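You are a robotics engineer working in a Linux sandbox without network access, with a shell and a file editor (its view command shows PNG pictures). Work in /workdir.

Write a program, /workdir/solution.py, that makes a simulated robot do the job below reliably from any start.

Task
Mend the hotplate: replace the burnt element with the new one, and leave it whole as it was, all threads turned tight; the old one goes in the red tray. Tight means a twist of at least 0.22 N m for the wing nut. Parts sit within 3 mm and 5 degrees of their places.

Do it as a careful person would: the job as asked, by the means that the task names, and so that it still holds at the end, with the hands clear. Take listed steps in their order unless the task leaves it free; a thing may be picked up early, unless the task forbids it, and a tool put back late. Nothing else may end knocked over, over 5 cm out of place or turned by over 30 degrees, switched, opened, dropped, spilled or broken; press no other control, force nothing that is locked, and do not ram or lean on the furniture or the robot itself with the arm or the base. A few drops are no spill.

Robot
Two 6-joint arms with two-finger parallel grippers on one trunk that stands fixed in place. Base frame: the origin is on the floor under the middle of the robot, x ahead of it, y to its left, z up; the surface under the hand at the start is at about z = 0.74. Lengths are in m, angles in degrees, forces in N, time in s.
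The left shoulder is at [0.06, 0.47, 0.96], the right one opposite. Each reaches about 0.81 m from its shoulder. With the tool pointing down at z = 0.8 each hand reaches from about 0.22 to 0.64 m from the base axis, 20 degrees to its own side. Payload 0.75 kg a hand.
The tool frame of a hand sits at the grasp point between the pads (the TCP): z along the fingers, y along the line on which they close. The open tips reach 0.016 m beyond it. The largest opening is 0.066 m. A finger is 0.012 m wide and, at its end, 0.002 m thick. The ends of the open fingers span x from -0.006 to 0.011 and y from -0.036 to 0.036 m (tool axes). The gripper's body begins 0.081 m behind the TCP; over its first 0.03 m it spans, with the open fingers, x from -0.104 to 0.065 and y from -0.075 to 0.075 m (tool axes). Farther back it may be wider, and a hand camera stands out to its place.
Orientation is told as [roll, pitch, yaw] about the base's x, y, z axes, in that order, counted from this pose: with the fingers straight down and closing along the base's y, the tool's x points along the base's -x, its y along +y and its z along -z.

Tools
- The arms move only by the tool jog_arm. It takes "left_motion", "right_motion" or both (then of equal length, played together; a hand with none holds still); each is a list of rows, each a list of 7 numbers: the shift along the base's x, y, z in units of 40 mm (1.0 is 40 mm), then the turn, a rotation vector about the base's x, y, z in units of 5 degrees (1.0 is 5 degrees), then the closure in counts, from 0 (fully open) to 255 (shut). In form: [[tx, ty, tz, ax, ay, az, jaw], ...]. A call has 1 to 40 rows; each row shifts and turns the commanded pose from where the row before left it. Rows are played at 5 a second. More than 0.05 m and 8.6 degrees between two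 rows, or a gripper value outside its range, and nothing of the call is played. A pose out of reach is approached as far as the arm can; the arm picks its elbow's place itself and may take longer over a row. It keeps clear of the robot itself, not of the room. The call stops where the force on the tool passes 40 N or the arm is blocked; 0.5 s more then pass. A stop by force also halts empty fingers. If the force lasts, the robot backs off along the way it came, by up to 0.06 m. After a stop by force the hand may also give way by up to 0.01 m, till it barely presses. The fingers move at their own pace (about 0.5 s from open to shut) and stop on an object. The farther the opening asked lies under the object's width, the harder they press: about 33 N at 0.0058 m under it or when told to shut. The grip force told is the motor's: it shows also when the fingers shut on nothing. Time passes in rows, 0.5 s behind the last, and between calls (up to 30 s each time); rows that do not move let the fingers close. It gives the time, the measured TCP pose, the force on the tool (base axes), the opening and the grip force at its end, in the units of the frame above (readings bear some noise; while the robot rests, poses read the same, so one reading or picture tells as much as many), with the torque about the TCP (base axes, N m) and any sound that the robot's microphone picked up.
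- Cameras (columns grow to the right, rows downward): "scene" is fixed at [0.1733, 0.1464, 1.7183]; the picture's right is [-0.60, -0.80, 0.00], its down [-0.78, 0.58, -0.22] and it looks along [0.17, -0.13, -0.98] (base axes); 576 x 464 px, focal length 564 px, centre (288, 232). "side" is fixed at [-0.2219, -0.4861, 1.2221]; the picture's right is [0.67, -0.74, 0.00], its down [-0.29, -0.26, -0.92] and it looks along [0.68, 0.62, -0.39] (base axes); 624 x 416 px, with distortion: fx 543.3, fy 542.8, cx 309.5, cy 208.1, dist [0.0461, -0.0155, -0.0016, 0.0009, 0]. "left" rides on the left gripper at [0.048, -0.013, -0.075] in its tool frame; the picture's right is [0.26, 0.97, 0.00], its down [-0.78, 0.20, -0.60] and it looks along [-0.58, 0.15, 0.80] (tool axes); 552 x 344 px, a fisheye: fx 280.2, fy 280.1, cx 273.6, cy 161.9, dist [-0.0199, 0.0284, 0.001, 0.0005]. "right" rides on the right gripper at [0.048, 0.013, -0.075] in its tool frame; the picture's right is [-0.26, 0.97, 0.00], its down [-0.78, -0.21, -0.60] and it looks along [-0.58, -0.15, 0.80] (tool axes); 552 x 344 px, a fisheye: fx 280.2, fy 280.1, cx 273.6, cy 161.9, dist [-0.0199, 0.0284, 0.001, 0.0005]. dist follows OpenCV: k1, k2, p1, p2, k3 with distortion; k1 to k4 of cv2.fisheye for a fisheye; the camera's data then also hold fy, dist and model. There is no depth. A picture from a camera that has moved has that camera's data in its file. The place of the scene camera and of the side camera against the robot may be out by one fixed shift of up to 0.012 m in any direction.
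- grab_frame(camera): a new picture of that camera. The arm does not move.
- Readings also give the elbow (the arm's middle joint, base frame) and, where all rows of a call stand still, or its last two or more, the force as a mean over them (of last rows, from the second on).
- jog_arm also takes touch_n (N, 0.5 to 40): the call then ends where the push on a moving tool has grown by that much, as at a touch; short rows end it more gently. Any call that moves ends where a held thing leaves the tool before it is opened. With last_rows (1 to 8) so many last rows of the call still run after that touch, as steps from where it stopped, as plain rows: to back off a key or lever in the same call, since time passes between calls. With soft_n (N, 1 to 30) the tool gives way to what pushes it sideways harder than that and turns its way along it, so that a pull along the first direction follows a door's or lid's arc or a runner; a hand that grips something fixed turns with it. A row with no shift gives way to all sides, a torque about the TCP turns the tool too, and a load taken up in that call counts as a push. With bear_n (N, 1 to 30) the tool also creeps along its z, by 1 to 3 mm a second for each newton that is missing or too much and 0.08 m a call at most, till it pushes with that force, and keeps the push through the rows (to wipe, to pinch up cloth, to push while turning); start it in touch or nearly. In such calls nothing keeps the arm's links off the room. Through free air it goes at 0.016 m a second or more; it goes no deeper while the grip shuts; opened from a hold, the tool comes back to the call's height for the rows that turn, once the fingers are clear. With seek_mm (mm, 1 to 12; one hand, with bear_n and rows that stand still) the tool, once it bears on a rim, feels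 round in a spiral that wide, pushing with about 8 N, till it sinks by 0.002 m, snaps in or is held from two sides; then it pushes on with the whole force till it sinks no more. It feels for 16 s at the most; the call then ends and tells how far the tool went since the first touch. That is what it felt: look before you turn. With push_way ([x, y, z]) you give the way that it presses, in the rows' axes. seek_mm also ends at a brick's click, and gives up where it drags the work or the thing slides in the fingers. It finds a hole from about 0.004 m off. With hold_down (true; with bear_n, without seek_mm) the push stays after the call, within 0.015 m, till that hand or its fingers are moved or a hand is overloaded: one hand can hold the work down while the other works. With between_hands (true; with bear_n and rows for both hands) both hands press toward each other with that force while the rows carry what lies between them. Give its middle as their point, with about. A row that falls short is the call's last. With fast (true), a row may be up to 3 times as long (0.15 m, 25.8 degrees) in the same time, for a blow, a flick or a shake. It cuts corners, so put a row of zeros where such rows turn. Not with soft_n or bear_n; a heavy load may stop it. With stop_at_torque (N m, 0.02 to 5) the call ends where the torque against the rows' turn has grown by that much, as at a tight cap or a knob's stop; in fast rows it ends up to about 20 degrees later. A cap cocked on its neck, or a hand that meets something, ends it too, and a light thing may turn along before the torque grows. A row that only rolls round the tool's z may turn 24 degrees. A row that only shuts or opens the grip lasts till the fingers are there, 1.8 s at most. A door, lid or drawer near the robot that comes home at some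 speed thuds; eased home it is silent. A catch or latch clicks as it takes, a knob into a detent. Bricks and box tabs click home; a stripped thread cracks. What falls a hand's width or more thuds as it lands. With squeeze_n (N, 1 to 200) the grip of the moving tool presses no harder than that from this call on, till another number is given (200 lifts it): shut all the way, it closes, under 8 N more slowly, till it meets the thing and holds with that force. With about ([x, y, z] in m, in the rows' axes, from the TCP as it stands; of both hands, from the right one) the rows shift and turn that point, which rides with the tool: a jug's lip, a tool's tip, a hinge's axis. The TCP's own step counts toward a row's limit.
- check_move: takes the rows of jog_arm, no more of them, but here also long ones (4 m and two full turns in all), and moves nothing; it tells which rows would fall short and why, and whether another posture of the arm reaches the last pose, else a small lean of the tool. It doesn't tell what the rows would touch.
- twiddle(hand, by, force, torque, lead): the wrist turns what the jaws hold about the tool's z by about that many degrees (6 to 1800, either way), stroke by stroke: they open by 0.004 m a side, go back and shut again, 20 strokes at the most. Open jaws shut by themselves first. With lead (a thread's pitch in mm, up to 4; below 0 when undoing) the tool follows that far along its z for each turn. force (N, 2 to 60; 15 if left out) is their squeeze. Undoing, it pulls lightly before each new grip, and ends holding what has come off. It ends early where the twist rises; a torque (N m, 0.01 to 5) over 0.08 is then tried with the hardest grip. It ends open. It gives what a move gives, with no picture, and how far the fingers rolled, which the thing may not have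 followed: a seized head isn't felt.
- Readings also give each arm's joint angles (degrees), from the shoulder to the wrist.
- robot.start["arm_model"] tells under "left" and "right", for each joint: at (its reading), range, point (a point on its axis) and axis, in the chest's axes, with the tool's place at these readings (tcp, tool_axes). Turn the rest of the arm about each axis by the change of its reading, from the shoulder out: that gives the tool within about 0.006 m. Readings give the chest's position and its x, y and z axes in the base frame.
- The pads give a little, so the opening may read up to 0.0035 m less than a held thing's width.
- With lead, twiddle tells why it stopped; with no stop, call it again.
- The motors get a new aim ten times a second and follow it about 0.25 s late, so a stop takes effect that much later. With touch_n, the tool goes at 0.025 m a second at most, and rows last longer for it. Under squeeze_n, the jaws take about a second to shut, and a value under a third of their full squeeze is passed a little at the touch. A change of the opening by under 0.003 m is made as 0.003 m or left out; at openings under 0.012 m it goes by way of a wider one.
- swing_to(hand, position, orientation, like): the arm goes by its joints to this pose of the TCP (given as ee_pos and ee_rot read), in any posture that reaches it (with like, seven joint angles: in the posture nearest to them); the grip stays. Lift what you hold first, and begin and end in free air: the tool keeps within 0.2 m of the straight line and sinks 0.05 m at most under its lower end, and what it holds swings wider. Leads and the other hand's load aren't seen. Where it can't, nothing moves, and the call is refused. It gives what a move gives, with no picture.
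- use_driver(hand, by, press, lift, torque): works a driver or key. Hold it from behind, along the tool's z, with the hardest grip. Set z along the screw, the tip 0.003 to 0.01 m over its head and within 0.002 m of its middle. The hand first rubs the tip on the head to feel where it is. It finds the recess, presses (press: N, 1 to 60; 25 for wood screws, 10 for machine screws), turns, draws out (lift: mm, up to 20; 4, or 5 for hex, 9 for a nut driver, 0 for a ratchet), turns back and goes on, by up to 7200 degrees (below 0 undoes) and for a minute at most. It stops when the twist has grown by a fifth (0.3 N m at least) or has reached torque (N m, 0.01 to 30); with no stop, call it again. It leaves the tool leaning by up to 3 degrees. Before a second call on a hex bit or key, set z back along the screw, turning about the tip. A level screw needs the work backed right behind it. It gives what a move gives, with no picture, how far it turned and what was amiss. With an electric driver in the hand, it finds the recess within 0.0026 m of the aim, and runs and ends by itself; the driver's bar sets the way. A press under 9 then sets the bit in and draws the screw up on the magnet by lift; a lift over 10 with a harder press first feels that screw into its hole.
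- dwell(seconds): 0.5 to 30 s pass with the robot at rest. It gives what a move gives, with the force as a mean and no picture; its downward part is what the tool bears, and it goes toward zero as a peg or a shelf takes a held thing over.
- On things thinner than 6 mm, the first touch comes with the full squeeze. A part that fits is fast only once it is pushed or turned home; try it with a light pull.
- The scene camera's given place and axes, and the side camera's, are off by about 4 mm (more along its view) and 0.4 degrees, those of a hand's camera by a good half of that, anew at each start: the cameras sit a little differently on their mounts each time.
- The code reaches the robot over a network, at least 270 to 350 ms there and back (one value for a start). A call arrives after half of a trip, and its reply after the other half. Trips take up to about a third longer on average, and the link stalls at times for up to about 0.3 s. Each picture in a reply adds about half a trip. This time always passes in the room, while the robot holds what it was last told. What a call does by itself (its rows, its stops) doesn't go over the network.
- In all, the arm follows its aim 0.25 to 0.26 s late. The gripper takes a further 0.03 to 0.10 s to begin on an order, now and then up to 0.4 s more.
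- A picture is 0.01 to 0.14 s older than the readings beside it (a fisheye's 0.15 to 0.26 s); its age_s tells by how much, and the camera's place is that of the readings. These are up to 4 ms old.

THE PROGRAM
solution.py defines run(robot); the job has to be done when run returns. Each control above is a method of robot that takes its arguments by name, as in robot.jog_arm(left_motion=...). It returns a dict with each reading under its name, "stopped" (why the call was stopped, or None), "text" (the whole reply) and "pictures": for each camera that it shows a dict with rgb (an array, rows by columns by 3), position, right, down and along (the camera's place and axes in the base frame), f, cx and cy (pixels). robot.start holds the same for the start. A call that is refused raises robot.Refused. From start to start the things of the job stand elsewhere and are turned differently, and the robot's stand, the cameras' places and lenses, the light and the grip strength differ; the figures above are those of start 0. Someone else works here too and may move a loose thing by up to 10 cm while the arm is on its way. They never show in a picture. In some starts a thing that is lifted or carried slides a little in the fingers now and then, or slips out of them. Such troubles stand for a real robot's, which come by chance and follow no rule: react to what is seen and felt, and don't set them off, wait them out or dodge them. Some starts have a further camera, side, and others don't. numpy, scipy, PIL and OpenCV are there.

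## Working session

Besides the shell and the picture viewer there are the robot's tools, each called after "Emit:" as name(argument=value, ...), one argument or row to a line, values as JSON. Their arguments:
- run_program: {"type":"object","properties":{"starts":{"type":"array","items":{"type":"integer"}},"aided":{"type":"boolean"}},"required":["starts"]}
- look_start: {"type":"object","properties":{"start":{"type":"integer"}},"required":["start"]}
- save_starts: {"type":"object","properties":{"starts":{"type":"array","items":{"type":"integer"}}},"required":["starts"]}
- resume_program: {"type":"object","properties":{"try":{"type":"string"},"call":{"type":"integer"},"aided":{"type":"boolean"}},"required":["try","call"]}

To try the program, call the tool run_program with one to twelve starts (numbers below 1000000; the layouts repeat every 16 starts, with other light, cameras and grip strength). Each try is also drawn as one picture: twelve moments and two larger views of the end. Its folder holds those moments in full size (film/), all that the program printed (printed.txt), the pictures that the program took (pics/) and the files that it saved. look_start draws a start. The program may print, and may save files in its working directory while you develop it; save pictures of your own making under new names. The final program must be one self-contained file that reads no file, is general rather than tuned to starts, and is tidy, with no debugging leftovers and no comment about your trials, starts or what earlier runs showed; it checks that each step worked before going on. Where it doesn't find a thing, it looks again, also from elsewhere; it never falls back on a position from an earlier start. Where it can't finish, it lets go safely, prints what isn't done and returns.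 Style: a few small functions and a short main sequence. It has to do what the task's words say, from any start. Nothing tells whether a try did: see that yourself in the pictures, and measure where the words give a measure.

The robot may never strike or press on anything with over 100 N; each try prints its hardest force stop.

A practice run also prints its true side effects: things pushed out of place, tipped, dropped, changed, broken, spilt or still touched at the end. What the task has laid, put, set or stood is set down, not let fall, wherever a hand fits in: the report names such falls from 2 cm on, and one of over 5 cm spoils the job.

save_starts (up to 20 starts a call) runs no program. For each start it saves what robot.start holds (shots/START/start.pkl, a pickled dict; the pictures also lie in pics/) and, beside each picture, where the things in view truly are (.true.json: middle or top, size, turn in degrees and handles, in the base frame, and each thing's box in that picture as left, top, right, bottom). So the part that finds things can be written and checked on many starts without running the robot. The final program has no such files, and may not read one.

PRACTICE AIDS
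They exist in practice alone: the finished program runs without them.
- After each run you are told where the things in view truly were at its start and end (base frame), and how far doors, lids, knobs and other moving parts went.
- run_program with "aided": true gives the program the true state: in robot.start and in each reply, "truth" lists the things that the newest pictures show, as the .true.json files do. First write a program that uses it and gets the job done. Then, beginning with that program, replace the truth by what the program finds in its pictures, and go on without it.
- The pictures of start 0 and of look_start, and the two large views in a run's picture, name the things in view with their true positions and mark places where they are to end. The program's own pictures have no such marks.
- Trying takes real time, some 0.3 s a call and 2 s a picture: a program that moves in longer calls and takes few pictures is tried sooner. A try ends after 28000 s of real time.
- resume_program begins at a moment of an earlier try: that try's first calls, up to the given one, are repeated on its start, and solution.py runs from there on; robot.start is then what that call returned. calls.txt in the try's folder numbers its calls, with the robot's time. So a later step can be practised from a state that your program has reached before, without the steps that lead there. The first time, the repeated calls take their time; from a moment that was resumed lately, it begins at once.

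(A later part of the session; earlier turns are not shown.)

View /workdir/tmp/a.png

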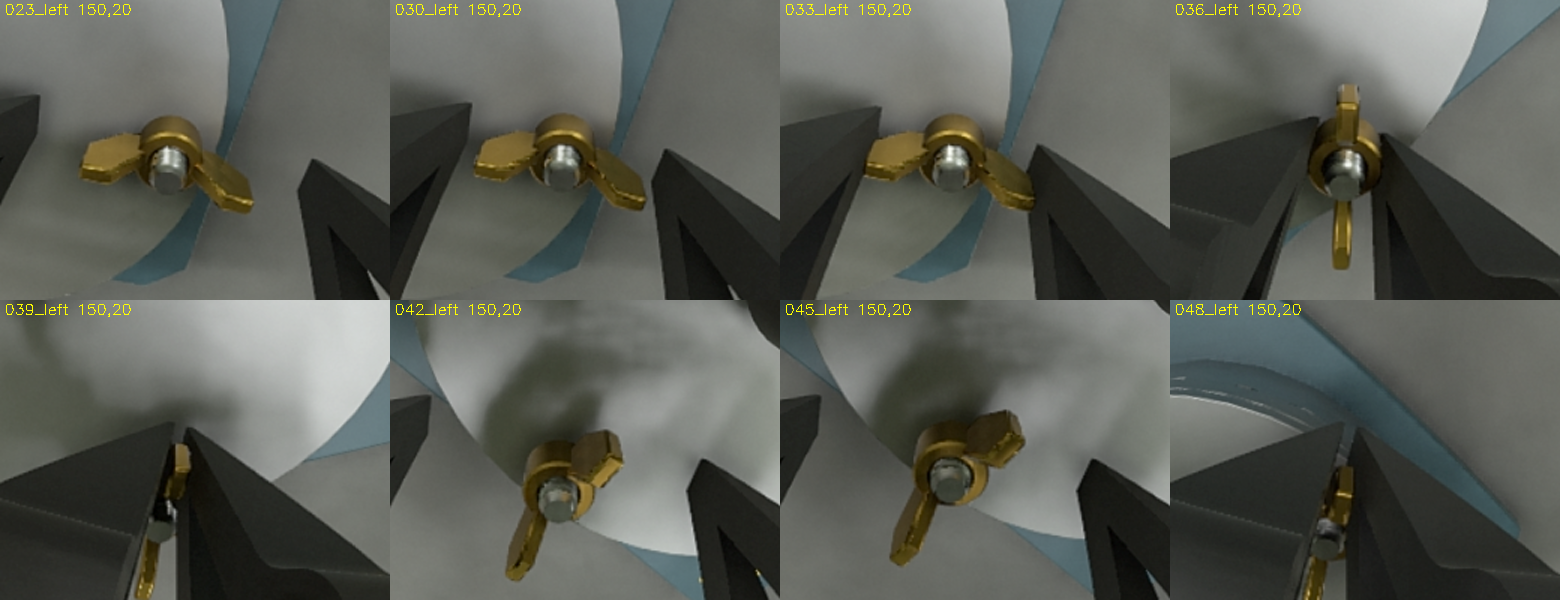

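```bash
cd /workdir && wc -l src/*.py dev/*.py && cat src/a_geom.py src/b_shape.py src/c_view.py
```

```text
   53 src/a_geom.py
   67 src/b_shape.py
  163 src/c_view.py
   33 src/d_parts.py
  175 src/e_hand.py
    7 dev/build.py
   50 dev/calib.py
   15 dev/crop.py
   21 dev/grid.py
   29 dev/lib.py
   25 dev/log.py
   30 dev/models.py
   12 dev/mont.py
   17 dev/summ.py
   24 dev/x1.py
  721 total
import time

import cv2
import numpy as np
from scipy.spatial import ConvexHull
from scipy.spatial.transform import Rotation

MM = 0.001


# ---------------------------------------------------------------- poses (4 x 4 matrices; metres and degrees)

def pose(xyz=(0, 0, 0), turn=(0, 0, 0)):
    """The pose at xyz, turned by a rotation vector."""
    matrix = np.eye(4)
    matrix[:3, :3] = Rotation.from_rotvec(turn, degrees=True).as_matrix()
    matrix[:3, 3] = xyz
    return matrix


def at(x=0.0, y=0.0, z=0.0, yaw=0.0):
    return pose((x, y, z), (0, 0, yaw))


def inv(matrix):
    return np.linalg.inv(matrix)


def carry(matrix, points):
    return np.asarray(points) @ matrix[:3, :3].T + matrix[:3, 3]


def turn_of(matrix):
    return Rotation.from_matrix(matrix[:3, :3]).as_rotvec(degrees=True)


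def yaw_of(matrix):
    return np.degrees(np.arctan2(matrix[1, 0], matrix[0, 0]))


def tilt_of(matrix):
    return np.degrees(np.arccos(np.clip(matrix[2, 2], -1, 1)))


def wrap(angle, period=360):
    return (angle + period / 2) % period - period / 2


def unit(vectors):
    return vectors / np.maximum(np.linalg.norm(vectors, axis=-1, keepdims=True), 1e-12)


DOWN = pose(turn=(0, 180, 0))


# ---------------------------------------------------------------- shapes: painted convex pieces, sized in mm

PAINT = dict(board=(115, 115, 112), steel=(122, 123, 121), teal=(58, 90, 102), label=(185, 170, 75),
             knob=(55, 44, 42), brass=(135, 105, 35), white=(195, 195, 182), scorched=(88, 70, 62),
             soot=(28, 25, 25), copper=(150, 85, 42), finger=(30, 30, 29), red=(150, 45, 40),
             mirror=(0, 0, 0))


class Shape:
    """Convex pieces, each given as (paint, corners), with sample points along their edges."""

    def __init__(self, pieces, spacing=2.0):
        self.pieces = pieces
        self.paint = np.array([PAINT[paint] for paint, _ in pieces], float)
        planes, samples = [], []
        for number, (_, corners) in enumerate(pieces):
            hull = ConvexHull(np.asarray(corners, float) * MM)
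            planes.append(hull.equations[np.unique(hull.equations.round(6), axis=0, return_index=True)[1]])
            for face, k in zip(*np.nonzero(hull.neighbors > np.arange(len(hull.neighbors))[:, None])):
                normals = hull.equations[[face, hull.neighbors[face, k]], :3]
                if normals[0] @ normals[1] < 0.9999:
                    a, b = hull.points[np.delete(hull.simplices[face], k)]
                    count = max(1, round(np.linalg.norm(b - a) / MM / spacing))
                    samples += [(*(a + (b - a) * (i + 0.5) / count), *unit(b - a), *normals.ravel(), number)
                                for i in range(count)]
        self.planes = np.vstack(planes).astype(np.float32)
        self.first = np.cumsum([0] + [len(p) for p in planes[:-1]])
        samples = np.array(samples)
        self.points, self.ways, self.piece = samples[:, :3], samples[:, 3:6], samples[:, 12].astype(int)
        self.normals = samples[:, 6:12].reshape(-1, 2, 3)

    def rim(self, eye):
        """Which samples lie on the outline of their piece, seen from eye."""
        facing = np.einsum('ijk,ik->ij', self.normals, eye - self.points) > 0
        return np.nonzero(facing[:, 0] != facing[:, 1])[0]

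    def hit(self, eye, rays):
        """How far each ray goes till it meets a piece, and that piece's paint."""
        slope = rays.astype(np.float32) @ self.planes[:, :3].T
        slope[np.abs(slope) < 1e-9] = 1e-9
        reach = -(self.planes[:, :3] @ eye + self.planes[:, 3]).astype(np.float32) / slope
        enter = np.maximum.reduceat(np.where(slope < 0, reach, 0), self.first, axis=1)
        leave = np.minimum.reduceat(np.where(slope > 0, reach, np.inf), self.first, axis=1)
        enter[enter >= leave] = np.inf
        return enter.min(axis=1), self.paint[enter.argmin(axis=1)]


def box(xs, ys, zs):
    return [(x, y, z) for x in xs for y in ys for z in zs]


def lathe(profile, x=0.0, y=0.0, sides=24):
    """Corners of a round piece from its (radius, height) profile."""
    angles = np.arange(sides) * 2 * np.pi / sides
    return [(x + r * np.cos(a), y + r * np.sin(a), z) for r, z in profile for a in angles]


def tube(path, radius):
    """Pieces of a round tube along a level path."""
    path = np.asarray(path, float)
    sideways = unit(np.cross((0, 0, 1), np.gradient(path, axis=0)))
    angles = np.arange(10) * np.pi / 5
    rings = [p + radius * (np.outer(np.cos(angles), s) + np.outer(np.sin(angles), (0, 0, 1)))
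             for p, s in zip(path, sideways)]
    return [np.vstack(pair) for pair in zip(rings, rings[1:])]


# ---------------------------------------------------------------- pictures

class View:
    """One picture with its lens; points and rays are in the camera's own frame."""

    def __init__(self, picture):
        self.rgb = np.asarray(picture['rgb'], np.float32)
        self.told = np.eye(4)
        self.told[:3] = np.column_stack([picture[k] for k in ('right', 'down', 'along', 'position')])
        self.told = pose(self.told[:3, 3], turn_of(self.told))
        self.focal = np.array([picture['f'], picture.get('fy', picture['f'])])
        self.centre = np.array([picture['cx'], picture['cy']])
        self.dist = np.array(picture.get('dist', np.zeros(5)), float)
        self.fisheye = picture.get('model') == 'fisheye'
        self.rgb *= self.balance()

    def balance(self):
        """Gains that give the grey surfaces the board's colour."""
        pixels = self.rgb[::4, ::4].reshape(-1, 3)
        pixels = pixels[(pixels.min(axis=1) > 55) & (pixels.max(axis=1) < 190)]
        grey = np.ones(3)
        for spread in (0.22, 0.12, 0.06):
            shares = pixels / grey
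            near = pixels[np.abs(shares / shares.mean(axis=1, keepdims=True) - 1).max(axis=1) < spread]
            if len(near) < 100:
                break
            grey = np.median(near, axis=0)
        return (PAINT['board'] / grey if grey[0] > 1 else grey).astype(np.float32)

    def bend(self, angles):
        """Distance from the picture's centre, in focal lengths, of rays at these angles off the axis."""
        if self.fisheye:
            return angles * np.polyval([*self.dist[::-1], 1], angles ** 2)
        flat = np.tan(np.minimum(angles, 1.0))
        return flat * np.polyval([*self.dist[[4, 1, 0]], 1], flat ** 2)

    def project(self, points):
        angles = np.arctan2(np.linalg.norm(points[..., :2], axis=-1), points[..., 2])
        return self.centre + self.focal * unit(points[..., :2]) * self.bend(angles)[..., None]

    def rays(self, pixels):
        flat = (pixels - self.centre) / self.focal
        table = np.linspace(0, 1.5 if self.fisheye else 1.0, 400)
        angles = np.interp(np.linalg.norm(flat, axis=-1), self.bend(table), table)[..., None]
        return np.concatenate([unit(flat) * np.sin(angles), np.cos(angles)], axis=-1)

    def inside(self, pixels, margin=3):
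        within = ((pixels > margin) & (pixels < np.array(self.rgb.shape[1::-1]) - 1 - margin)).all(axis=-1)
        return within & (np.linalg.norm((pixels - self.centre) / self.focal, axis=-1) < 1.05)

    def sample(self, pixels):
        return cv2.remap(self.rgb, pixels.astype(np.float32), None, cv2.INTER_LINEAR,
                         borderMode=cv2.BORDER_REPLICATE)


def first_hit(scene, rays):
    """Distance and paint of what each ray meets in a scene, a list of (shape, pose in the camera's frame)."""
    depth, paint = np.full(len(rays), np.inf), np.tile(np.array(PAINT['board'], float), (len(rays), 1))
    for shape, place in scene:
        reach, colour = shape.hit(inv(place)[:3, 3], rays @ place[:3, :3])
        nearer = reach < depth
        depth[nearer], paint[nearer] = reach[nearer], colour[nearer]
    return depth, paint


class Outline:
    """The visible outline of some shapes: points, the way out in the picture, and the change of colour there."""

    def __init__(self, view, shapes, others=(), most=700):
        points, ways, outs, paints = [], [], [], []
        for shape, place in shapes:
            rim = shape.rim(inv(place)[:3, 3])
            points.append(carry(place, shape.points[rim]))
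            ways.append(shape.ways[rim] @ place[:3, :3].T)
            outs.append(shape.normals[rim].sum(axis=1) @ place[:3, :3].T)
            paints.append(shape.paint[shape.piece[rim]])
        points, ways, outs, paints = map(np.vstack, (points, ways, outs, paints))
        keep = np.nonzero(view.inside(view.project(points)))[0]
        keep = keep[np.linspace(0, len(keep) - 1, min(len(keep), 2 * most)).astype(int)]
        points, ways, outs, paints = points[keep], ways[keep], outs[keep], paints[keep]
        pixels, far = view.project(points), np.linalg.norm(points, axis=1)
        across = unit(view.project(points + 1e-4 * ways) - pixels)[:, ::-1] * (1, -1)
        across *= np.sign(np.sum(across * (view.project(points + 1e-4 * outs) - pixels), axis=1))[:, None]
        scene = [*shapes, *others]
        near_in, paint_in = first_hit(scene, view.rays(pixels - 0.8 * across))
        near_out, paint_out = first_hit(scene, view.rays(pixels + 1.5 * across))
        same = (paint_out == paints).all(axis=1)
        seen = (paint_in == paints).all(axis=1) & (np.abs(near_in - far) < 0.008 + 0.02 * far)
        seen &= near_out > far + np.where(same, 0.008, -0.003 - 0.01 * far)
        seen &= ~same | (paints == PAINT['steel']).all(axis=1)
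        seen &= paints.any(axis=1)
        paint_out[~paint_out.any(axis=1)] = PAINT['steel']
        self.points, self.across, step = points[seen], across[seen], (paints - paint_out)[seen]
        self.plain = np.abs(step).max(axis=1, initial=0) < 15
        step[self.plain] = 30
        tint = step - 0.75 * step.mean(axis=1, keepdims=True)
        self.tint = tint / np.sum(tint * step, axis=1, keepdims=True)

    def edges(self, view, pixels, reach):
        """Offsets across the outline, and how strongly the expected change of colour shows at each."""
        offsets = np.arange(-reach - 1.5, reach + 1.6, 0.5)
        colours = view.sample(pixels[:, None] + offsets[:, None] * self.across[:, None])
        signal = np.einsum('ijk,ik->ij', colours, self.tint)
        drop = (signal[:, :-4] + signal[:, 1:-3] - signal[:, 3:-1] - signal[:, 4:]) / 2
        drop[self.plain] = np.abs(drop[self.plain])
        return offsets[2:-2], drop

    def match(self, view, pixels, reach):
        """Offset of the best edge within reach of each point, and a weight for it."""
        offsets, drop = self.edges(view, pixels, reach)
        peak = (drop[:, 1:-1] >= drop[:, :-2]) & (drop[:, 1:-1] > drop[:, 2:])
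        merit = peak * np.tanh(2 * drop[:, 1:-1]) * np.exp(-(offsets[1:-1] / (reach + 1)) ** 2)
        best, rows = merit.argmax(axis=1) + 1, np.arange(len(drop))
        before, top, after = (drop[rows, best + k] for k in (-1, 0, 1))
        fine = np.clip(0.25 * (after - before) / np.maximum(2 * top - before - after, 1e-6), -0.25, 0.25)
        weight = np.clip((top - 0.08) / 0.2, 0, 1) * peak[rows, best - 1]
        return offsets[best] + fine, weight * np.where(self.plain, 0.4, 1)


class Fit:
    """Moves shapes as one body till their outline lies on the picture's edges.

    Each column of spread is one way in which they may be off, in the frame pivot: three lengths, three angles.
    motion is the result in the camera's frame, share the part of the outline found, count its number of points.
    """

    def __init__(self, view, shapes, others, pivot, spread, reaches=(10, 6, 3, 2), begin=None):
        self.view, self.pivot = view, pivot
        self.spread = np.diag(spread) if np.ndim(spread) == 1 else spread
        self.amount = np.zeros(self.spread.shape[1]) if begin is None else begin
        self.sureness, self.share, self.count = np.eye(len(self.amount)), 0.0, 0
        for reach in reaches:
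            outline = Outline(view, [(shape, self.motion @ place) for shape, place in shapes], others)
            self.share, self.count = 0.0, len(outline.points)
            if self.count < 8:
                break
            points = carry(inv(self.motion), outline.points)
            for _ in range(3):
                self.improve(outline, points, reach)

    @property
    def motion(self):
        return self.moved(self.spread @ self.amount)

    def moved(self, twist):
        return self.pivot @ pose(twist[:3], twist[3:]) @ inv(self.pivot)

    def improve(self, outline, points, reach):
        twist, nudges = self.spread @ self.amount, np.array([1e-6] * 3 + [1e-3] * 3)
        pixels = self.view.project(carry(self.moved(twist), points))
        miss, weight = outline.match(self.view, pixels, reach)
        shifts = [self.view.project(carry(self.moved(twist + nudge), points)) - pixels for nudge in np.diag(nudges)]
        slope = np.sum(np.array(shifts) * outline.across, axis=2).T / nudges @ self.spread
        step = np.zeros(len(self.amount))
        for scale in (0.6, 0.4, 0.25):
            trust = weight / (1 + ((miss - slope @ step) / (scale * reach)) ** 2) ** 2 / (0.5 + 0.25 * reach) ** 2
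            self.sureness = slope.T @ (trust[:, None] * slope) + np.eye(len(step))
            step = np.linalg.solve(self.sureness, slope.T @ (trust * miss) - self.amount)
        self.amount = self.amount + step
        counted = np.where(outline.plain, 0.2, 1)
        self.share = np.sum(counted * (weight > 0.15) * (np.abs(miss - slope @ step) < 1.0)) / counted.sum()
```

```bash
cd /workdir && cat src/d_parts.py src/e_hand.py dev/log.py dev/x1.py dev/build.py dev/lib.py
```

```text
# ---------------------------------------------------------------- the parts
# The hotplate's frame stands on the board under the cover's middle, with the socket toward -x.
# Cover and elements are drawn where they sit in that frame; a nut has its own frame at its foot.

STUD_Y = (68 * MM, -68 * MM)
COVER_TOP, STUD_TOP = 43 * MM, 62 * MM
PLUG = at(-102.5 * MM, 0, 41 * MM)


def element_shape(plug_paint, tube_paint):
    arc = np.radians(np.linspace(-159.5, 159.5, 25))
    leg = [(-92, 9.1), (-54, 9.1), (-51, 10)]
    path = [(x, -y) for x, y in leg] + [(46.4 * np.cos(a), 46.4 * np.sin(a)) for a in arc] + leg[::-1]
    return Shape([(plug_paint, box((-113.2, -91.8), (-18.7, 18.7), (30, 52.3)))]
                 + [(tube_paint, piece) for piece in tube([(x, y, 34) for x, y in path], 3.85)], 1.5)


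BASE = Shape([('teal', box((-128, 88), (-77.3, 77.3), (0, 8)) + box((-113.3, 73.3), (-92, 92), (0, 8))),
              ('label', box((-116.3, -96), (29, 81.2), (8, 8.3))),
              ('white', box((-115, -90), (-21.6, 21.6), (8, 30))),
              ('mirror', lathe([(80, 8), (80, 38)], sides=48))]
             + [('steel', lathe([(4, 38), (4, 59), (2.5, 62)], y=y / MM, sides=16)) for y in STUD_Y])
COVER = Shape([('steel', lathe([(79.8, 38), (79.8, 42.6)], sides=72)),
               ('mirror', lathe([(6.5, 43), (6.5, 54)], sides=12)),
               ('knob', lathe([(13.9, 54), (13.9, 69.2), (10.8, 72.5)]))])
WING = [(7, 0.5), (18.4, 10.3), (18.8, 20.7), (12.3, 21), (7, 12.3)]
NUT = Shape([('brass', lathe([(7.9, 0), (7.9, 9.8)]))]
            + [('brass', [(x, side * y, z) for y, z in WING for x in (-1.6, 1.6)]) for side in (-1, 1)], 1.0)
NEW, BURNT = element_shape('white', 'copper'), element_shape('scorched', 'soot')
FINGER = Shape([('finger', box((-1.5, 8.4), (0, 1.75), (16,)) + box((-21.9, 20.2), (5.5, 26), (-42,)))])
KNUCKLE = Shape([('mirror', box((-26, 25), (3, 31), (-70, -37)))])


# ---------------------------------------------------------------- one arm

JOINTS = [0, 1, 3, 4, 5, 6]
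PLAY = np.array([0.14, 0.95, 0.42, 0.12, 0.2, 0.15])
FULL_WIDTH = 0.066


def gap(goal, now):
    """Shift and turn, along the base's axes, from one pose to another."""
    return np.concatenate([goal[:3, 3] - now[:3, 3], turn_of(goal @ inv(now))])


def nudged(place, twist):
    result = pose(turn=twist[3:]) @ place
    result[:3, 3] = place[:3, 3] + twist[:3]
    return result


class Hand:
    """An arm with its gripper and camera. Poses given to it are true ones; it corrects its own readings."""

    def __init__(self, robot, side):
        self.robot, self.side, self.reply = robot, side, robot.start
        model = robot.start['arm_model'][side]
        chest = pose(robot.start['chest position'])
        chest[:3, :3] = np.transpose(robot.start['chest axes'])
        self.zero, self.limits = np.array(model['at'])[JOINTS], np.array(model['range'])[JOINTS]
        self.axes = unit(np.array(model['axis'])[JOINTS] @ chest[:3, :3].T)
        self.points = carry(chest, np.array(model['point'])[JOINTS])
        self.rest = self.read()
        self.offsets = np.zeros(9)
        self.doubt = np.diag([1.5, 1, 1, 4, 1.5, 1.5, 0.008, 0.008, 0.008]) ** 2
        self.slack, self.jaw = np.zeros(6), 0
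        self.command = at(*self.rest[:3, 3], yaw_of(self.rest @ DOWN)) @ DOWN
        self.mount = inv(View(robot.start['pictures'][side]).told) @ self.rest

    def __getitem__(self, reading):
        return np.array(self.reply[f'{self.side}_{reading}'])

    def read(self):
        turn = Rotation.from_euler('xyz', self['ee_rot'], degrees=True).as_rotvec(degrees=True)
        return pose(self['ee_pos'], turn) @ DOWN

    def chain(self, joints):
        """Tool pose at these joint angles, and how it shifts and turns for each degree of each joint."""
        link, axes, points = np.eye(4), [], []
        for axis, point, angle in zip(self.axes, self.points, joints - self.zero):
            axes.append(link[:3, :3] @ axis)
            points.append(carry(link, point))
            link = link @ pose(point, axis * angle) @ pose(-point)
        tool = link @ self.rest
        return tool, np.vstack([np.radians(np.cross(axes, tool[:3, 3] - points)).T, np.transpose(axes)])

    def solve(self, tool):
        """Joint angles for a tool pose, with the elbow up and the wrist not flipped."""
        wrist = carry(tool @ inv(self.rest), self.points[4]) - self.points[1]
        upper, fore = self.points[2] - self.points[1], self.points[4] - self.points[2]
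        bearing = np.degrees(np.arctan2(wrist[1], wrist[0]) - np.arctan2(*(upper + fore)[1::-1]))
        joints = np.array([self.zero[0] + wrap(bearing) * self.axes[0, 2], 25, 85, 0, 70, 0])
        joints[5] = wrap(turn_of(inv(self.chain(joints)[0]) @ tool)[2] * self.roll_sign)
        for _ in range(14):
            now, slope = self.chain(joints)
            miss = gap(tool, now)
            if np.abs(miss / ([MM] * 3 + [1] * 3)).max() < 0.01:
                joints[5] = wrap(joints[5])
                return joints
            step = np.linalg.solve(slope, miss)
            joints += step * min(1, 35 / np.abs(step).max())
        return None

    @property
    def roll_sign(self):
        return np.sign(self.axes[5] @ self.rest[:3, 2])

    def joints(self):
        return self['joint angles'][JOINTS].astype(float)

    def error_slope(self, joints):
        return np.hstack([self.chain(joints)[1], np.eye(6)[:, :3]])

    def now(self):
        """The true pose of the tool."""
        return nudged(self.read(), self.error_slope(self.joints()) @ self.offsets)

    def reading_for(self, goal):
        """What the pose will read when the tool is truly at goal."""
        joints = self.solve(goal)
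        return nudged(goal, -self.error_slope(self.joints() if joints is None else joints) @ self.offsets)

    def call(self, tool, **arguments):
        """Runs one of the robot's tools, and keeps track of where each joint stands in its play."""
        command, reading = self.command, self.read()
        self.reply = getattr(self.robot, tool)(**arguments)
        return command, reading

    def play(self, commands, rest=2, **options):
        """Sends the arm through these commanded poses, one a row."""
        rows = [[*(gap(b, a) / ([0.04] * 3 + [5] * 3)), self.jaw] for a, b in zip([self.command, *commands], commands)]
        rows += [[0] * 6 + [self.jaw]] * rest
        before = self.read()
        for first in range(0, len(rows), 40):
            self.reply = self.robot.jog_arm(**{f'{self.side}_motion': np.array(rows[first:first + 40]).tolist()}, **options)
            if self.reply['stopped']:
                break
        last = commands[-1] if len(commands) else self.command
        slope = self.chain(self.joints())[1]
        moved, asked = np.linalg.solve(slope, gap(self.read(), before)), np.linalg.solve(slope, gap(last, self.command))
        self.slack = np.where(np.abs(moved) > 0.15, np.sign(moved) * PLAY, np.clip(self.slack + asked - moved, -PLAY, PLAY))
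        self.command = last
        return self.reply['stopped']

    def route(self, commands, pace):
        """Rows along straight lines through commanded poses; the wrist rolls the way that its range allows."""
        rows, roll = [], self.joints()[5]
        for a, b in zip([self.command, *commands], commands):
            joints = self.solve(b)
            spin = 0 if joints is None else joints[5] - roll
            roll += spin
            twist = gap(b @ at(yaw=-spin * self.roll_sign), a)
            count = max(np.linalg.norm(twist[:3]) / pace, (np.linalg.norm(twist[3:]) + abs(spin)) / 8.4, 1)
            shares = np.arange(1, np.ceil(count) + 1) / np.ceil(count)
            rows += [nudged(a, twist * t) @ at(yaw=spin * self.roll_sign * t) for t in shares]
        return rows

    def go(self, *goals, pace=0.03, **options):
        return self.play(self.route([self.reading_for(goal) for goal in goals], pace), **options)

    def settle(self, goal, within=0.4 * MM, tries=5):
        """Brings the tool to a nearby goal, taking up the play of each joint."""
        for _ in range(tries):
            miss = gap(goal, self.now())
            if np.linalg.norm(miss[:3]) < within and np.linalg.norm(miss[3:]) < 0.35:
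                return True
            slope = self.chain(self.joints())[1]
            turns = np.linalg.solve(slope, miss)
            turns += np.where(np.abs(turns) > 0.04, np.sign(turns) * PLAY * 0.85 - self.slack, 0)
            self.play(self.route([nudged(self.command, slope @ turns)], 0.01))
        return False

    def grip(self, width, **options):
        self.jaw = round(255 * (1 - width / FULL_WIDTH))
        self.play([], rest=5, **options)
        return float(self['grip_width'])

    def fingers(self, shapes=(FINGER, KNUCKLE)):
        """The fingers, in the camera's frame."""
        finger = at(y=float(self['grip_width']) / 2)
        return [(shape, self.mount @ np.diag([1, side, 1, 1]) @ finger) for shape in shapes for side in (1, -1)]

    def look(self):
        return View(self.robot.grab_frame(camera=self.side)['pictures'][self.side])

    def calibrate(self, view):
        """Finds how the camera sits on its mount from the fingers in its picture."""
        found = Fit(view, self.fingers([FINGER]), self.fingers([KNUCKLE]), self.mount,
                    [2 * MM, 2 * MM, 3 * MM, 0.2, 0.2, 0.2], (20, 12, 6, 3, 2, 2))
        if found.share > 0.85:
            self.mount = found.motion @ self.mount
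        return found.share

    def to_camera(self):
        return self.mount @ inv(self.now())

    def locate(self, view, landmarks, others=(), reaches=(8, 4, 2, 2)):
        """Corrects the readings by things whose places are known."""
        camera, tool = self.to_camera(), self.now()
        root = np.linalg.cholesky(self.doubt + np.diag([0.1] * 3 + [0.2] * 3 + [0.3 * MM] * 3) ** 2)
        found = Fit(view, [(shape, camera @ place) for shape, place in landmarks], self.fingers() + list(others),
                    camera @ pose(tool[:3, 3]), -self.error_slope(self.joints()) @ root, reaches)
        if found.share > 0.55 and found.count > 60:
            self.offsets = self.offsets + root @ found.amount
            self.doubt = root @ inv(np.eye(9) * 0.9 + found.sureness * 0.1) @ root.T
        return found


# ---- development only: keeps every call and reply
import pickle as _pickle, os as _os
class Logged:
    def __init__(s, robot):
        s._r = robot; s.start = robot.start; s.Refused = robot.Refused; s.log = []
    def __getattr__(s, name):
        f = getattr(s._r, name)
        def call(**kw):
            r = f(**kw)
            s.log.append((name, kw, {k: v for k, v in r.items() if k != 'pictures'})); s.last = r
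            return r
        return call
    def save(s, extra=None):
        _pickle.dump((s.log, {k: v for k, v in s.start.items() if k != 'pictures'}, extra), open('log.pkl', 'wb'))
np.set_printoptions(precision=2, suppress=True, linewidth=200)
def show(h, tag=''):
    r = h.reply; n = h.now()
    print(f"[{r.get('t')}] {tag} true {n[:3,3]*1000} {turn_of(n @ DOWN)} F {h['contact_force']} M {h['moment']} w {h['grip_width']} gf {h['gripper_force']} q6 {h.joints()[5]} stop {r['stopped']}")
def extra(r):
    keep = [l for l in r['text'].split('\n') if not l.startswith(('left_', 'right_', 'chest', 't:', 'right joints'))]
    print('   TEXT', keep)
def truth(r, *names):
    print('   TRUTH', [(t['name'], t.get('centre'), t['yaw'], t.get('tilt')) for t in r.get('truth', []) if t['name'] in names])
def run(robot):
    robot=Logged(robot)
    try: main(robot)
    finally: robot.save()
def main(robot):
    T={t['name']:t for t in robot.start['truth']}
    c=T['plate cover']['centre']; H=at(c[0],c[1],.752)
    L,R=Hand(robot,'left'),Hand(robot,'right')
    print(L.calibrate(View(robot.start['pictures']['left'])))
    R.go(at(0.3,-0.35,1.0)@DOWN)
    marks=[(BASE,H),(COVER,H),(BURNT,H)]+[(NUT,H@at(0,y,COVER_TOP)) for y in STUD_Y]
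    def loc(reaches=(8,4,2,2),marks=marks):
        a=L.now(); f=L.locate(L.look(),marks,reaches=reaches); print('loc',round(f.share,2),f.count,gap(L.now(),a)*([1000]*3+[1]*3))
    L.go(H@at(-.11,0,.15)@DOWN); loc((30,24,16,10,6,3,2))
    N=H@at(0,STUD_Y[0],COVER_TOP)
    L.go(N@at(z=.06)@DOWN); loc()
    for z in (.045,.024):
        L.go(N@at(z=z)@DOWN); show(L,'go'); print(L.settle(N@at(z=z)@DOWN)); show(L,'settled'); loc()
    print(L.settle(N@at(z=z)@DOWN)); show(L,'settled')
    L.grip(0.046); show(L,'46'); loc()
    L.grip(0); show(L,'shut'); loc()
    for by in (-180,-360,-720,-1800,-1800):
        L.reply=robot.twiddle(hand='left',by=by,force=30,torque=0.6,lead=-1.25); show(L,'twiddle'); extra(L.reply)
        r=robot.grab_frame(camera='left'); truth(r,'wing nut','hotplate')
import sys,glob
# build.py [extra files...]: src + extras -> solution.py
s=''.join(open(f).read() for f in sorted(glob.glob('/workdir/src/*.py')) if not any(f.endswith(a[1:]) for a in sys.argv[1:] if a[0]=='-'))
for f in sys.argv[1:]:
    if f[0]!='-': s+='\n'+open(f).read()
open('/workdir/solution.py','w').write(s)
compile(s,'solution.py','exec')
import glob, pickle, json, os, sys
def load(pattern='[a-c]_*.py', g=None):
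    g = g if g is not None else {}
    for f in sorted(glob.glob('/workdir/src/'+pattern)):
        exec(compile(open(f).read(), f, 'exec'), g)
    return g
def picture(path):
    import cv2, numpy as np
    p=json.load(open(path[:-4]+'.json')); p['rgb']=cv2.imread(path)[...,::-1].copy()
    return p
def draw(g, view, shapes, others=(), sc=2, img=None, col=(0,255,0)):
    import cv2, numpy as np
    if img is None:
        img=cv2.resize((255*np.clip(view.rgb[...,::-1]/255,0,1)**0.8).astype(np.uint8),None,fx=sc,fy=sc,interpolation=cv2.INTER_CUBIC)
    o=g['Outline'](view,shapes,others)
    if len(o.points)==0: return img
    px=view.project(o.points); miss,w=o.match(view,px,2)
    for q,m,ww,pl in zip(px,miss,w,o.plain):
        c=col if ww>0.15 and abs(m)<1 else (0,0,255)
        if pl and c==col: c=(255,255,0)
        cv2.circle(img,(int(((q[0]+.5)*sc-.5)*8),int(((q[1]+.5)*sc-.5)*8)),6,c,-1,cv2.LINE_AA,3)
    return img
def montage(ims,cols,out):
    import cv2, numpy as np
    H=max(a.shape[0] for a in ims); W=max(a.shape[1] for a in ims)
    rows=(len(ims)+cols-1)//cols
    m=np.zeros((rows*H,cols*W,3),np.uint8)
    for i,a in enumerate(ims): m[i//cols*H:i//cols*H+a.shape[0],i%cols*W:i%cols*W+a.shape[1]]=a
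    cv2.imwrite(out,m)
```

View /workdir/start0/pics/000_scene.png

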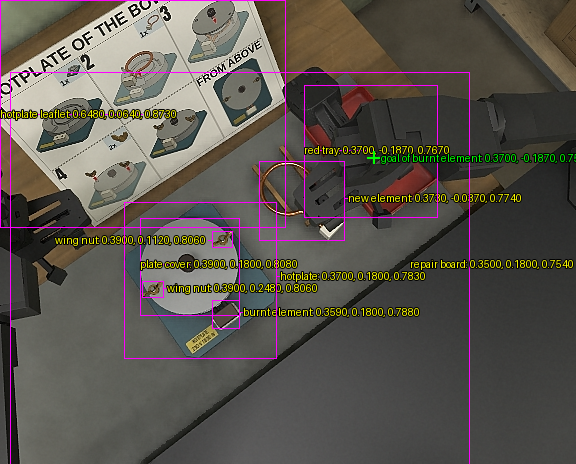

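```bash
cd /workdir && cat runs/004_start0/printed.txt | cut -c1-260 | head -70; cat shots/0/pics/000_scene.true.json | head -120 | tr -d ' \n' | cut -c1-3000; ls runs
```

```text
0.9528301886792453
loc 0.88 490 [ 1.52 -7.44 -2.03  1.17 -4.34 -5.83]
loc 0.9 376 [-0.67  2.13  0.15  0.05 -0.36  0.06]
[11.3] go true [386.72 252.22 843.79] [0.77 0.01 0.32] F [-5.6  4.   3.1] M [ 0.18  0.22 -0.02] w 0.0659 gf 0.1 q6 35.4 stop None
False
[18.4] settled true [390.62 248.5  840.63] [-0.11  0.09  0.33] F [ 7.6 -4.2 -3.6] M [-0.1  -0.26 -0.04] w 0.0659 gf 0.0 q6 34.5 stop None
loc 0.89 361 [-0.02  0.09 -0.18  0.05 -0.   -0.05]
[20.4] go true [389.65 250.21 825.07] [-0.06 -0.22  0.06] F [ 1.1 -1.   3.2] M [0.11 0.26 0.02] w 0.0659 gf 0.0 q6 34.6 stop None
False
[27.5] settled true [389.23 248.82 817.88] [-0.02  0.1   0.21] F [ 8.3 -5.5 -3.1] M [ 0.13  0.19 -0.05] w 0.0659 gf 0.0 q6 34.6 stop None
loc 0.87 296 [ 0.09 -0.09 -0.03  0.18  0.01  0.12]
True
[33.6] settled true [389.74 247.75 819.01] [-0.19  0.11 -0.15] F [ 7.4 -5.6 -2.5] M [ 0.15  0.17 -0.13] w 0.0659 gf 0.0 q6 34.0 stop None
[35.6] 46 true [389.8  247.98 818.87] [-0.04 -0.1   0.32] F [ 8.1 -3.  -2.1] M [ 0.05  0.23 -0.01] w 0.0461 gf 0.2 q6 34.7 stop None
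loc 0.84 308 [-0.31 -0.04  0.1   0.07  0.07  0.13]
[38.2] shut true [389.27 248.01 818.99] [ 0.03 -0.04  0.46] F [ 8.1 -3.8  0.1] M [ 0.45  0.27 -0.07] w 0.0368 gf 32.8 q6 34.7 stop None
loc 0.8 304 [-0.01 -0.03  0.09  0.02  0.    0.09]
[98.3] twiddle true [392.29 249.43 810.53] [-0.41  0.36 29.82] F [ 0.5 -0.4  4.4] M [ 0.25  0.21 -0.08] w 0.0144 gf 33.5 q6 62.7 stop the grip shut on nothing
   TEXT ['fingers rolled: -131.0', 'strokes: 3', 'stopped: the grip shut on nothing']
   TRUTH [('wing nut', [0.39, 0.248, 0.807], 41.0, 0), ('wing nut', [0.39, 0.112, 0.806], -90.0, 0), ('hotplate', [0.37, 0.18, 0.783], -90.0, 0)]
[161.9] twiddle true [384.23 238.27 814.06] [-0.12  1.84 60.33] F [ 0.  -0.2  3.7] M [ 0.06  0.05 -0.01] w 0.0029 gf 33.3 q6 93.8 stop the grip shut on nothing
   TEXT ['fingers rolled: -90.0', 'strokes: 3', 'stopped: the grip shut on nothing']
   TRUTH [('wing nut', [0.39, 0.248, 0.808], -121.0, 0), ('wing nut', [0.39, 0.112, 0.806], -90.0, 0), ('hotplate', [0.37, 0.18, 0.783], -90.0, 0)]
[229.0] twiddle true [389.77 246.08 811.57] [  1.11   0.28 121.89] F [-1.6  0.5 -0.6] M [-0.09 -0.24  0.  ] w 0.0656 gf 0.0 q6 155.7 stop None
   TEXT ['fingers rolled: -234.0', 'strokes: 2']
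   TRUTH [('wing nut', [0.388, 0.249, 0.808], 101.0, 0), ('wing nut', [0.39, 0.113, 0.806], -89.0, 0), ('hotplate', [0.369, 0.181, 0.783], -89.0, 0)]
[319.9] twiddle true [386.06 250.06 811.28] [  1.3    0.62 120.85] F [ 0.6 -1.   1.2] M [0.09 0.26 0.09] w 0.0656 gf 0.1 q6 154.0 stop None
   TEXT ['fingers rolled: -317.0', 'strokes: 5']
   TRUTH [('wing nut', [0.388, 0.249, 0.81], 96.0, 0), ('wing nut', [0.39, 0.113, 0.806], -89.0, 0), ('hotplate', [0.369, 0.181, 0.783], -89.0, 0)]
[346.1] twiddle true [381.76 259.83 810.33] [  0.     2.61 -59.86] F [-5.   1.4  1.5] M [-0.13 -0.29 -0.01] w 0.0029 gf 32.7 q6 -26.9 stop the grip shut on nothing
   TEXT ['fingers rolled: 0.0', 'strokes: 0', 'stopped: the grip shut on nothing']
   TRUTH [('wing nut', [0.388, 0.249, 0.81], 120.0, 0), ('wing nut', [0.39, 0.113, 0.806], -89.0, 0), ('hotplate', [0.369, 0.181, 0.783], -89.0, 0)]
{"time_s":0.0,"things":[{"name":"newelement","centre":[0.373,-0.037,0.774],"size":[0.103,0.164,0.036],"yaw":-80.0,"tilt":0,"foot_top_z":[0.756,0.792],"box":[259,161,344,240]},{"name":"platecover","centre":[0.39,0.18,0.808],"size":[0.16,0.16,0.035],"yaw":-90.0,"tilt":0,"foot_top_z":[0.79,0.825],"box":[140,218,239,315]},{"name":"wingnut","centre":[0.39,0.248,0.806],"size":[0.038,0.016,0.022],"yaw":-90.0,"tilt":0,"foot_top_z":[0.795,0.817],"box":[142,281,163,297]},{"name":"wingnut","centre":[0.39,0.112,0.806],"size":[0.038,0.016,0.022],"yaw":-90.0,"tilt":0,"foot_top_z":[0.795,0.817],"box":[212,231,232,247]},{"name":"burntelement","centre":[0.359,0.18,0.788],"size":[0.103,0.164,0.036],"yaw":-90.0,"tilt":0,"foot_top_z":[0.77,0.806],"box":[212,300,239,328]},{"name":"hottray","top":[0.37,-0.187,0.756],"size":[0.129,0.214],"yaw":-90.0},{"name":"hotplate","centre":[0.37,0.18,0.783],"size":[0.184,0.216,0.062],"yaw":-90.0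,"tilt":0,"foot_top_z":[0.752,0.814],"box":[124,202,276,358]},{"name":"repairboard","centre":[0.35,0.18,0.754],"size":[0.88,0.35,0.028],"yaw":-90.0,"tilt":0,"foot_top_z":[0.74,0.768],"box":[10,72,469,464]},{"name":"redtray","centre":[0.37,-0.187,0.767],"size":[0.135,0.22,0.03],"yaw":-90.0,"tilt":0,"foot_top_z":[0.752,0.782],"box":[304,85,437,217]},{"name":"hotplateleaflet","centre":[0.648,0.064,0.873],"size":[0.42,0.193,0.265],"yaw":-91.0,"tilt":0,"foot_top_z":[0.74,1.005],"box":[0,0,285,227]}]}
002_start0
003_start1
003_start14
003_start3
004_start0
```

```bash
cd /workdir && ls runs/003_start1/pics | head -50; cat dev/crop.py dev/mont.py; python3 - <<'E'
import cv2
im=cv2.imread('shots/0/pics/000_scene.png')[0:230,0:290]
cv2.imwrite('tmp/leaf.png',cv2.resize(im,None,fx=3.4,fy=3.4,interpolation=cv2.INTER_CUBIC))
E
```

```text
000_left.json
000_left.png
000_right.json
000_right.png
000_scene.json
000_scene.png
000_side.json
000_side.png
004_left.json
004_left.png
006_left.json
006_left.png
008_left.json
008_left.png
011_left.json
011_left.png
014_left.json
014_left.png
016_left.json
016_left.png
019_left.json
019_left.png
022_left.json
022_left.png
024_left.json
024_left.png
027_left.json
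027_left.png
029_left.json
029_left.png
032_left.json
032_left.png
034_left.json
034_left.png
037_left.json
037_left.png
039_left.json
039_left.png
042_left.json
042_left.png
044_left.json
044_left.png
047_left.json
047_left.png
049_left.json
049_left.png
052_left.json
052_left.png
058_left.json
058_left.png
import sys, cv2, numpy as np, os
# usage: crop.py out cols scale file:x,y,w,h ...
out,cols,sc=sys.argv[1],int(sys.argv[2]),float(sys.argv[3])
ims=[]
for s in sys.argv[4:]:
    f,b=s.split(':'); x,y,w,h=map(int,b.split(','))
    a=cv2.imread(f)[y:y+h,x:x+w]
    a=(255*(a/255.)**float(os.environ.get('G',0.8))).astype(np.uint8)
    a=cv2.resize(a,None,fx=sc,fy=sc,interpolation=cv2.INTER_CUBIC)
    cv2.putText(a,os.path.basename(f)[:-4]+f' {x},{y}',(4,14),0,0.5,(0,255,255),1); ims.append(a)
H=max(a.shape[0] for a in ims); W=max(a.shape[1] for a in ims)
rows=(len(ims)+cols-1)//cols
m=np.zeros((rows*H,cols*W,3),np.uint8)
for i,a in enumerate(ims): m[i//cols*H:i//cols*H+a.shape[0],i%cols*W:i%cols*W+a.shape[1]]=a
cv2.imwrite(out,m)
import sys, cv2, numpy as np, os
# usage: mont.py out cols scale files...
out,cols,sc=sys.argv[1],int(sys.argv[2]),float(sys.argv[3])
ims=[]
for f in sys.argv[4:]:
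    a=cv2.imread(f); a=cv2.resize(a,None,fx=sc,fy=sc,interpolation=cv2.INTER_CUBIC if sc>1 else cv2.INTER_AREA)
    cv2.putText(a,os.path.basename(f)[:-4],(4,14),0,0.5,(0,255,255),1); ims.append(a)
H=max(a.shape[0] for a in ims); W=max(a.shape[1] for a in ims)
rows=(len(ims)+cols-1)//cols
m=np.zeros((rows*H,cols*W,3),np.uint8)
for i,a in enumerate(ims): m[i//cols*H:i//cols*H+a.shape[0],i%cols*W:i%cols*W+a.shape[1]]=a
cv2.imwrite(out,m)
```

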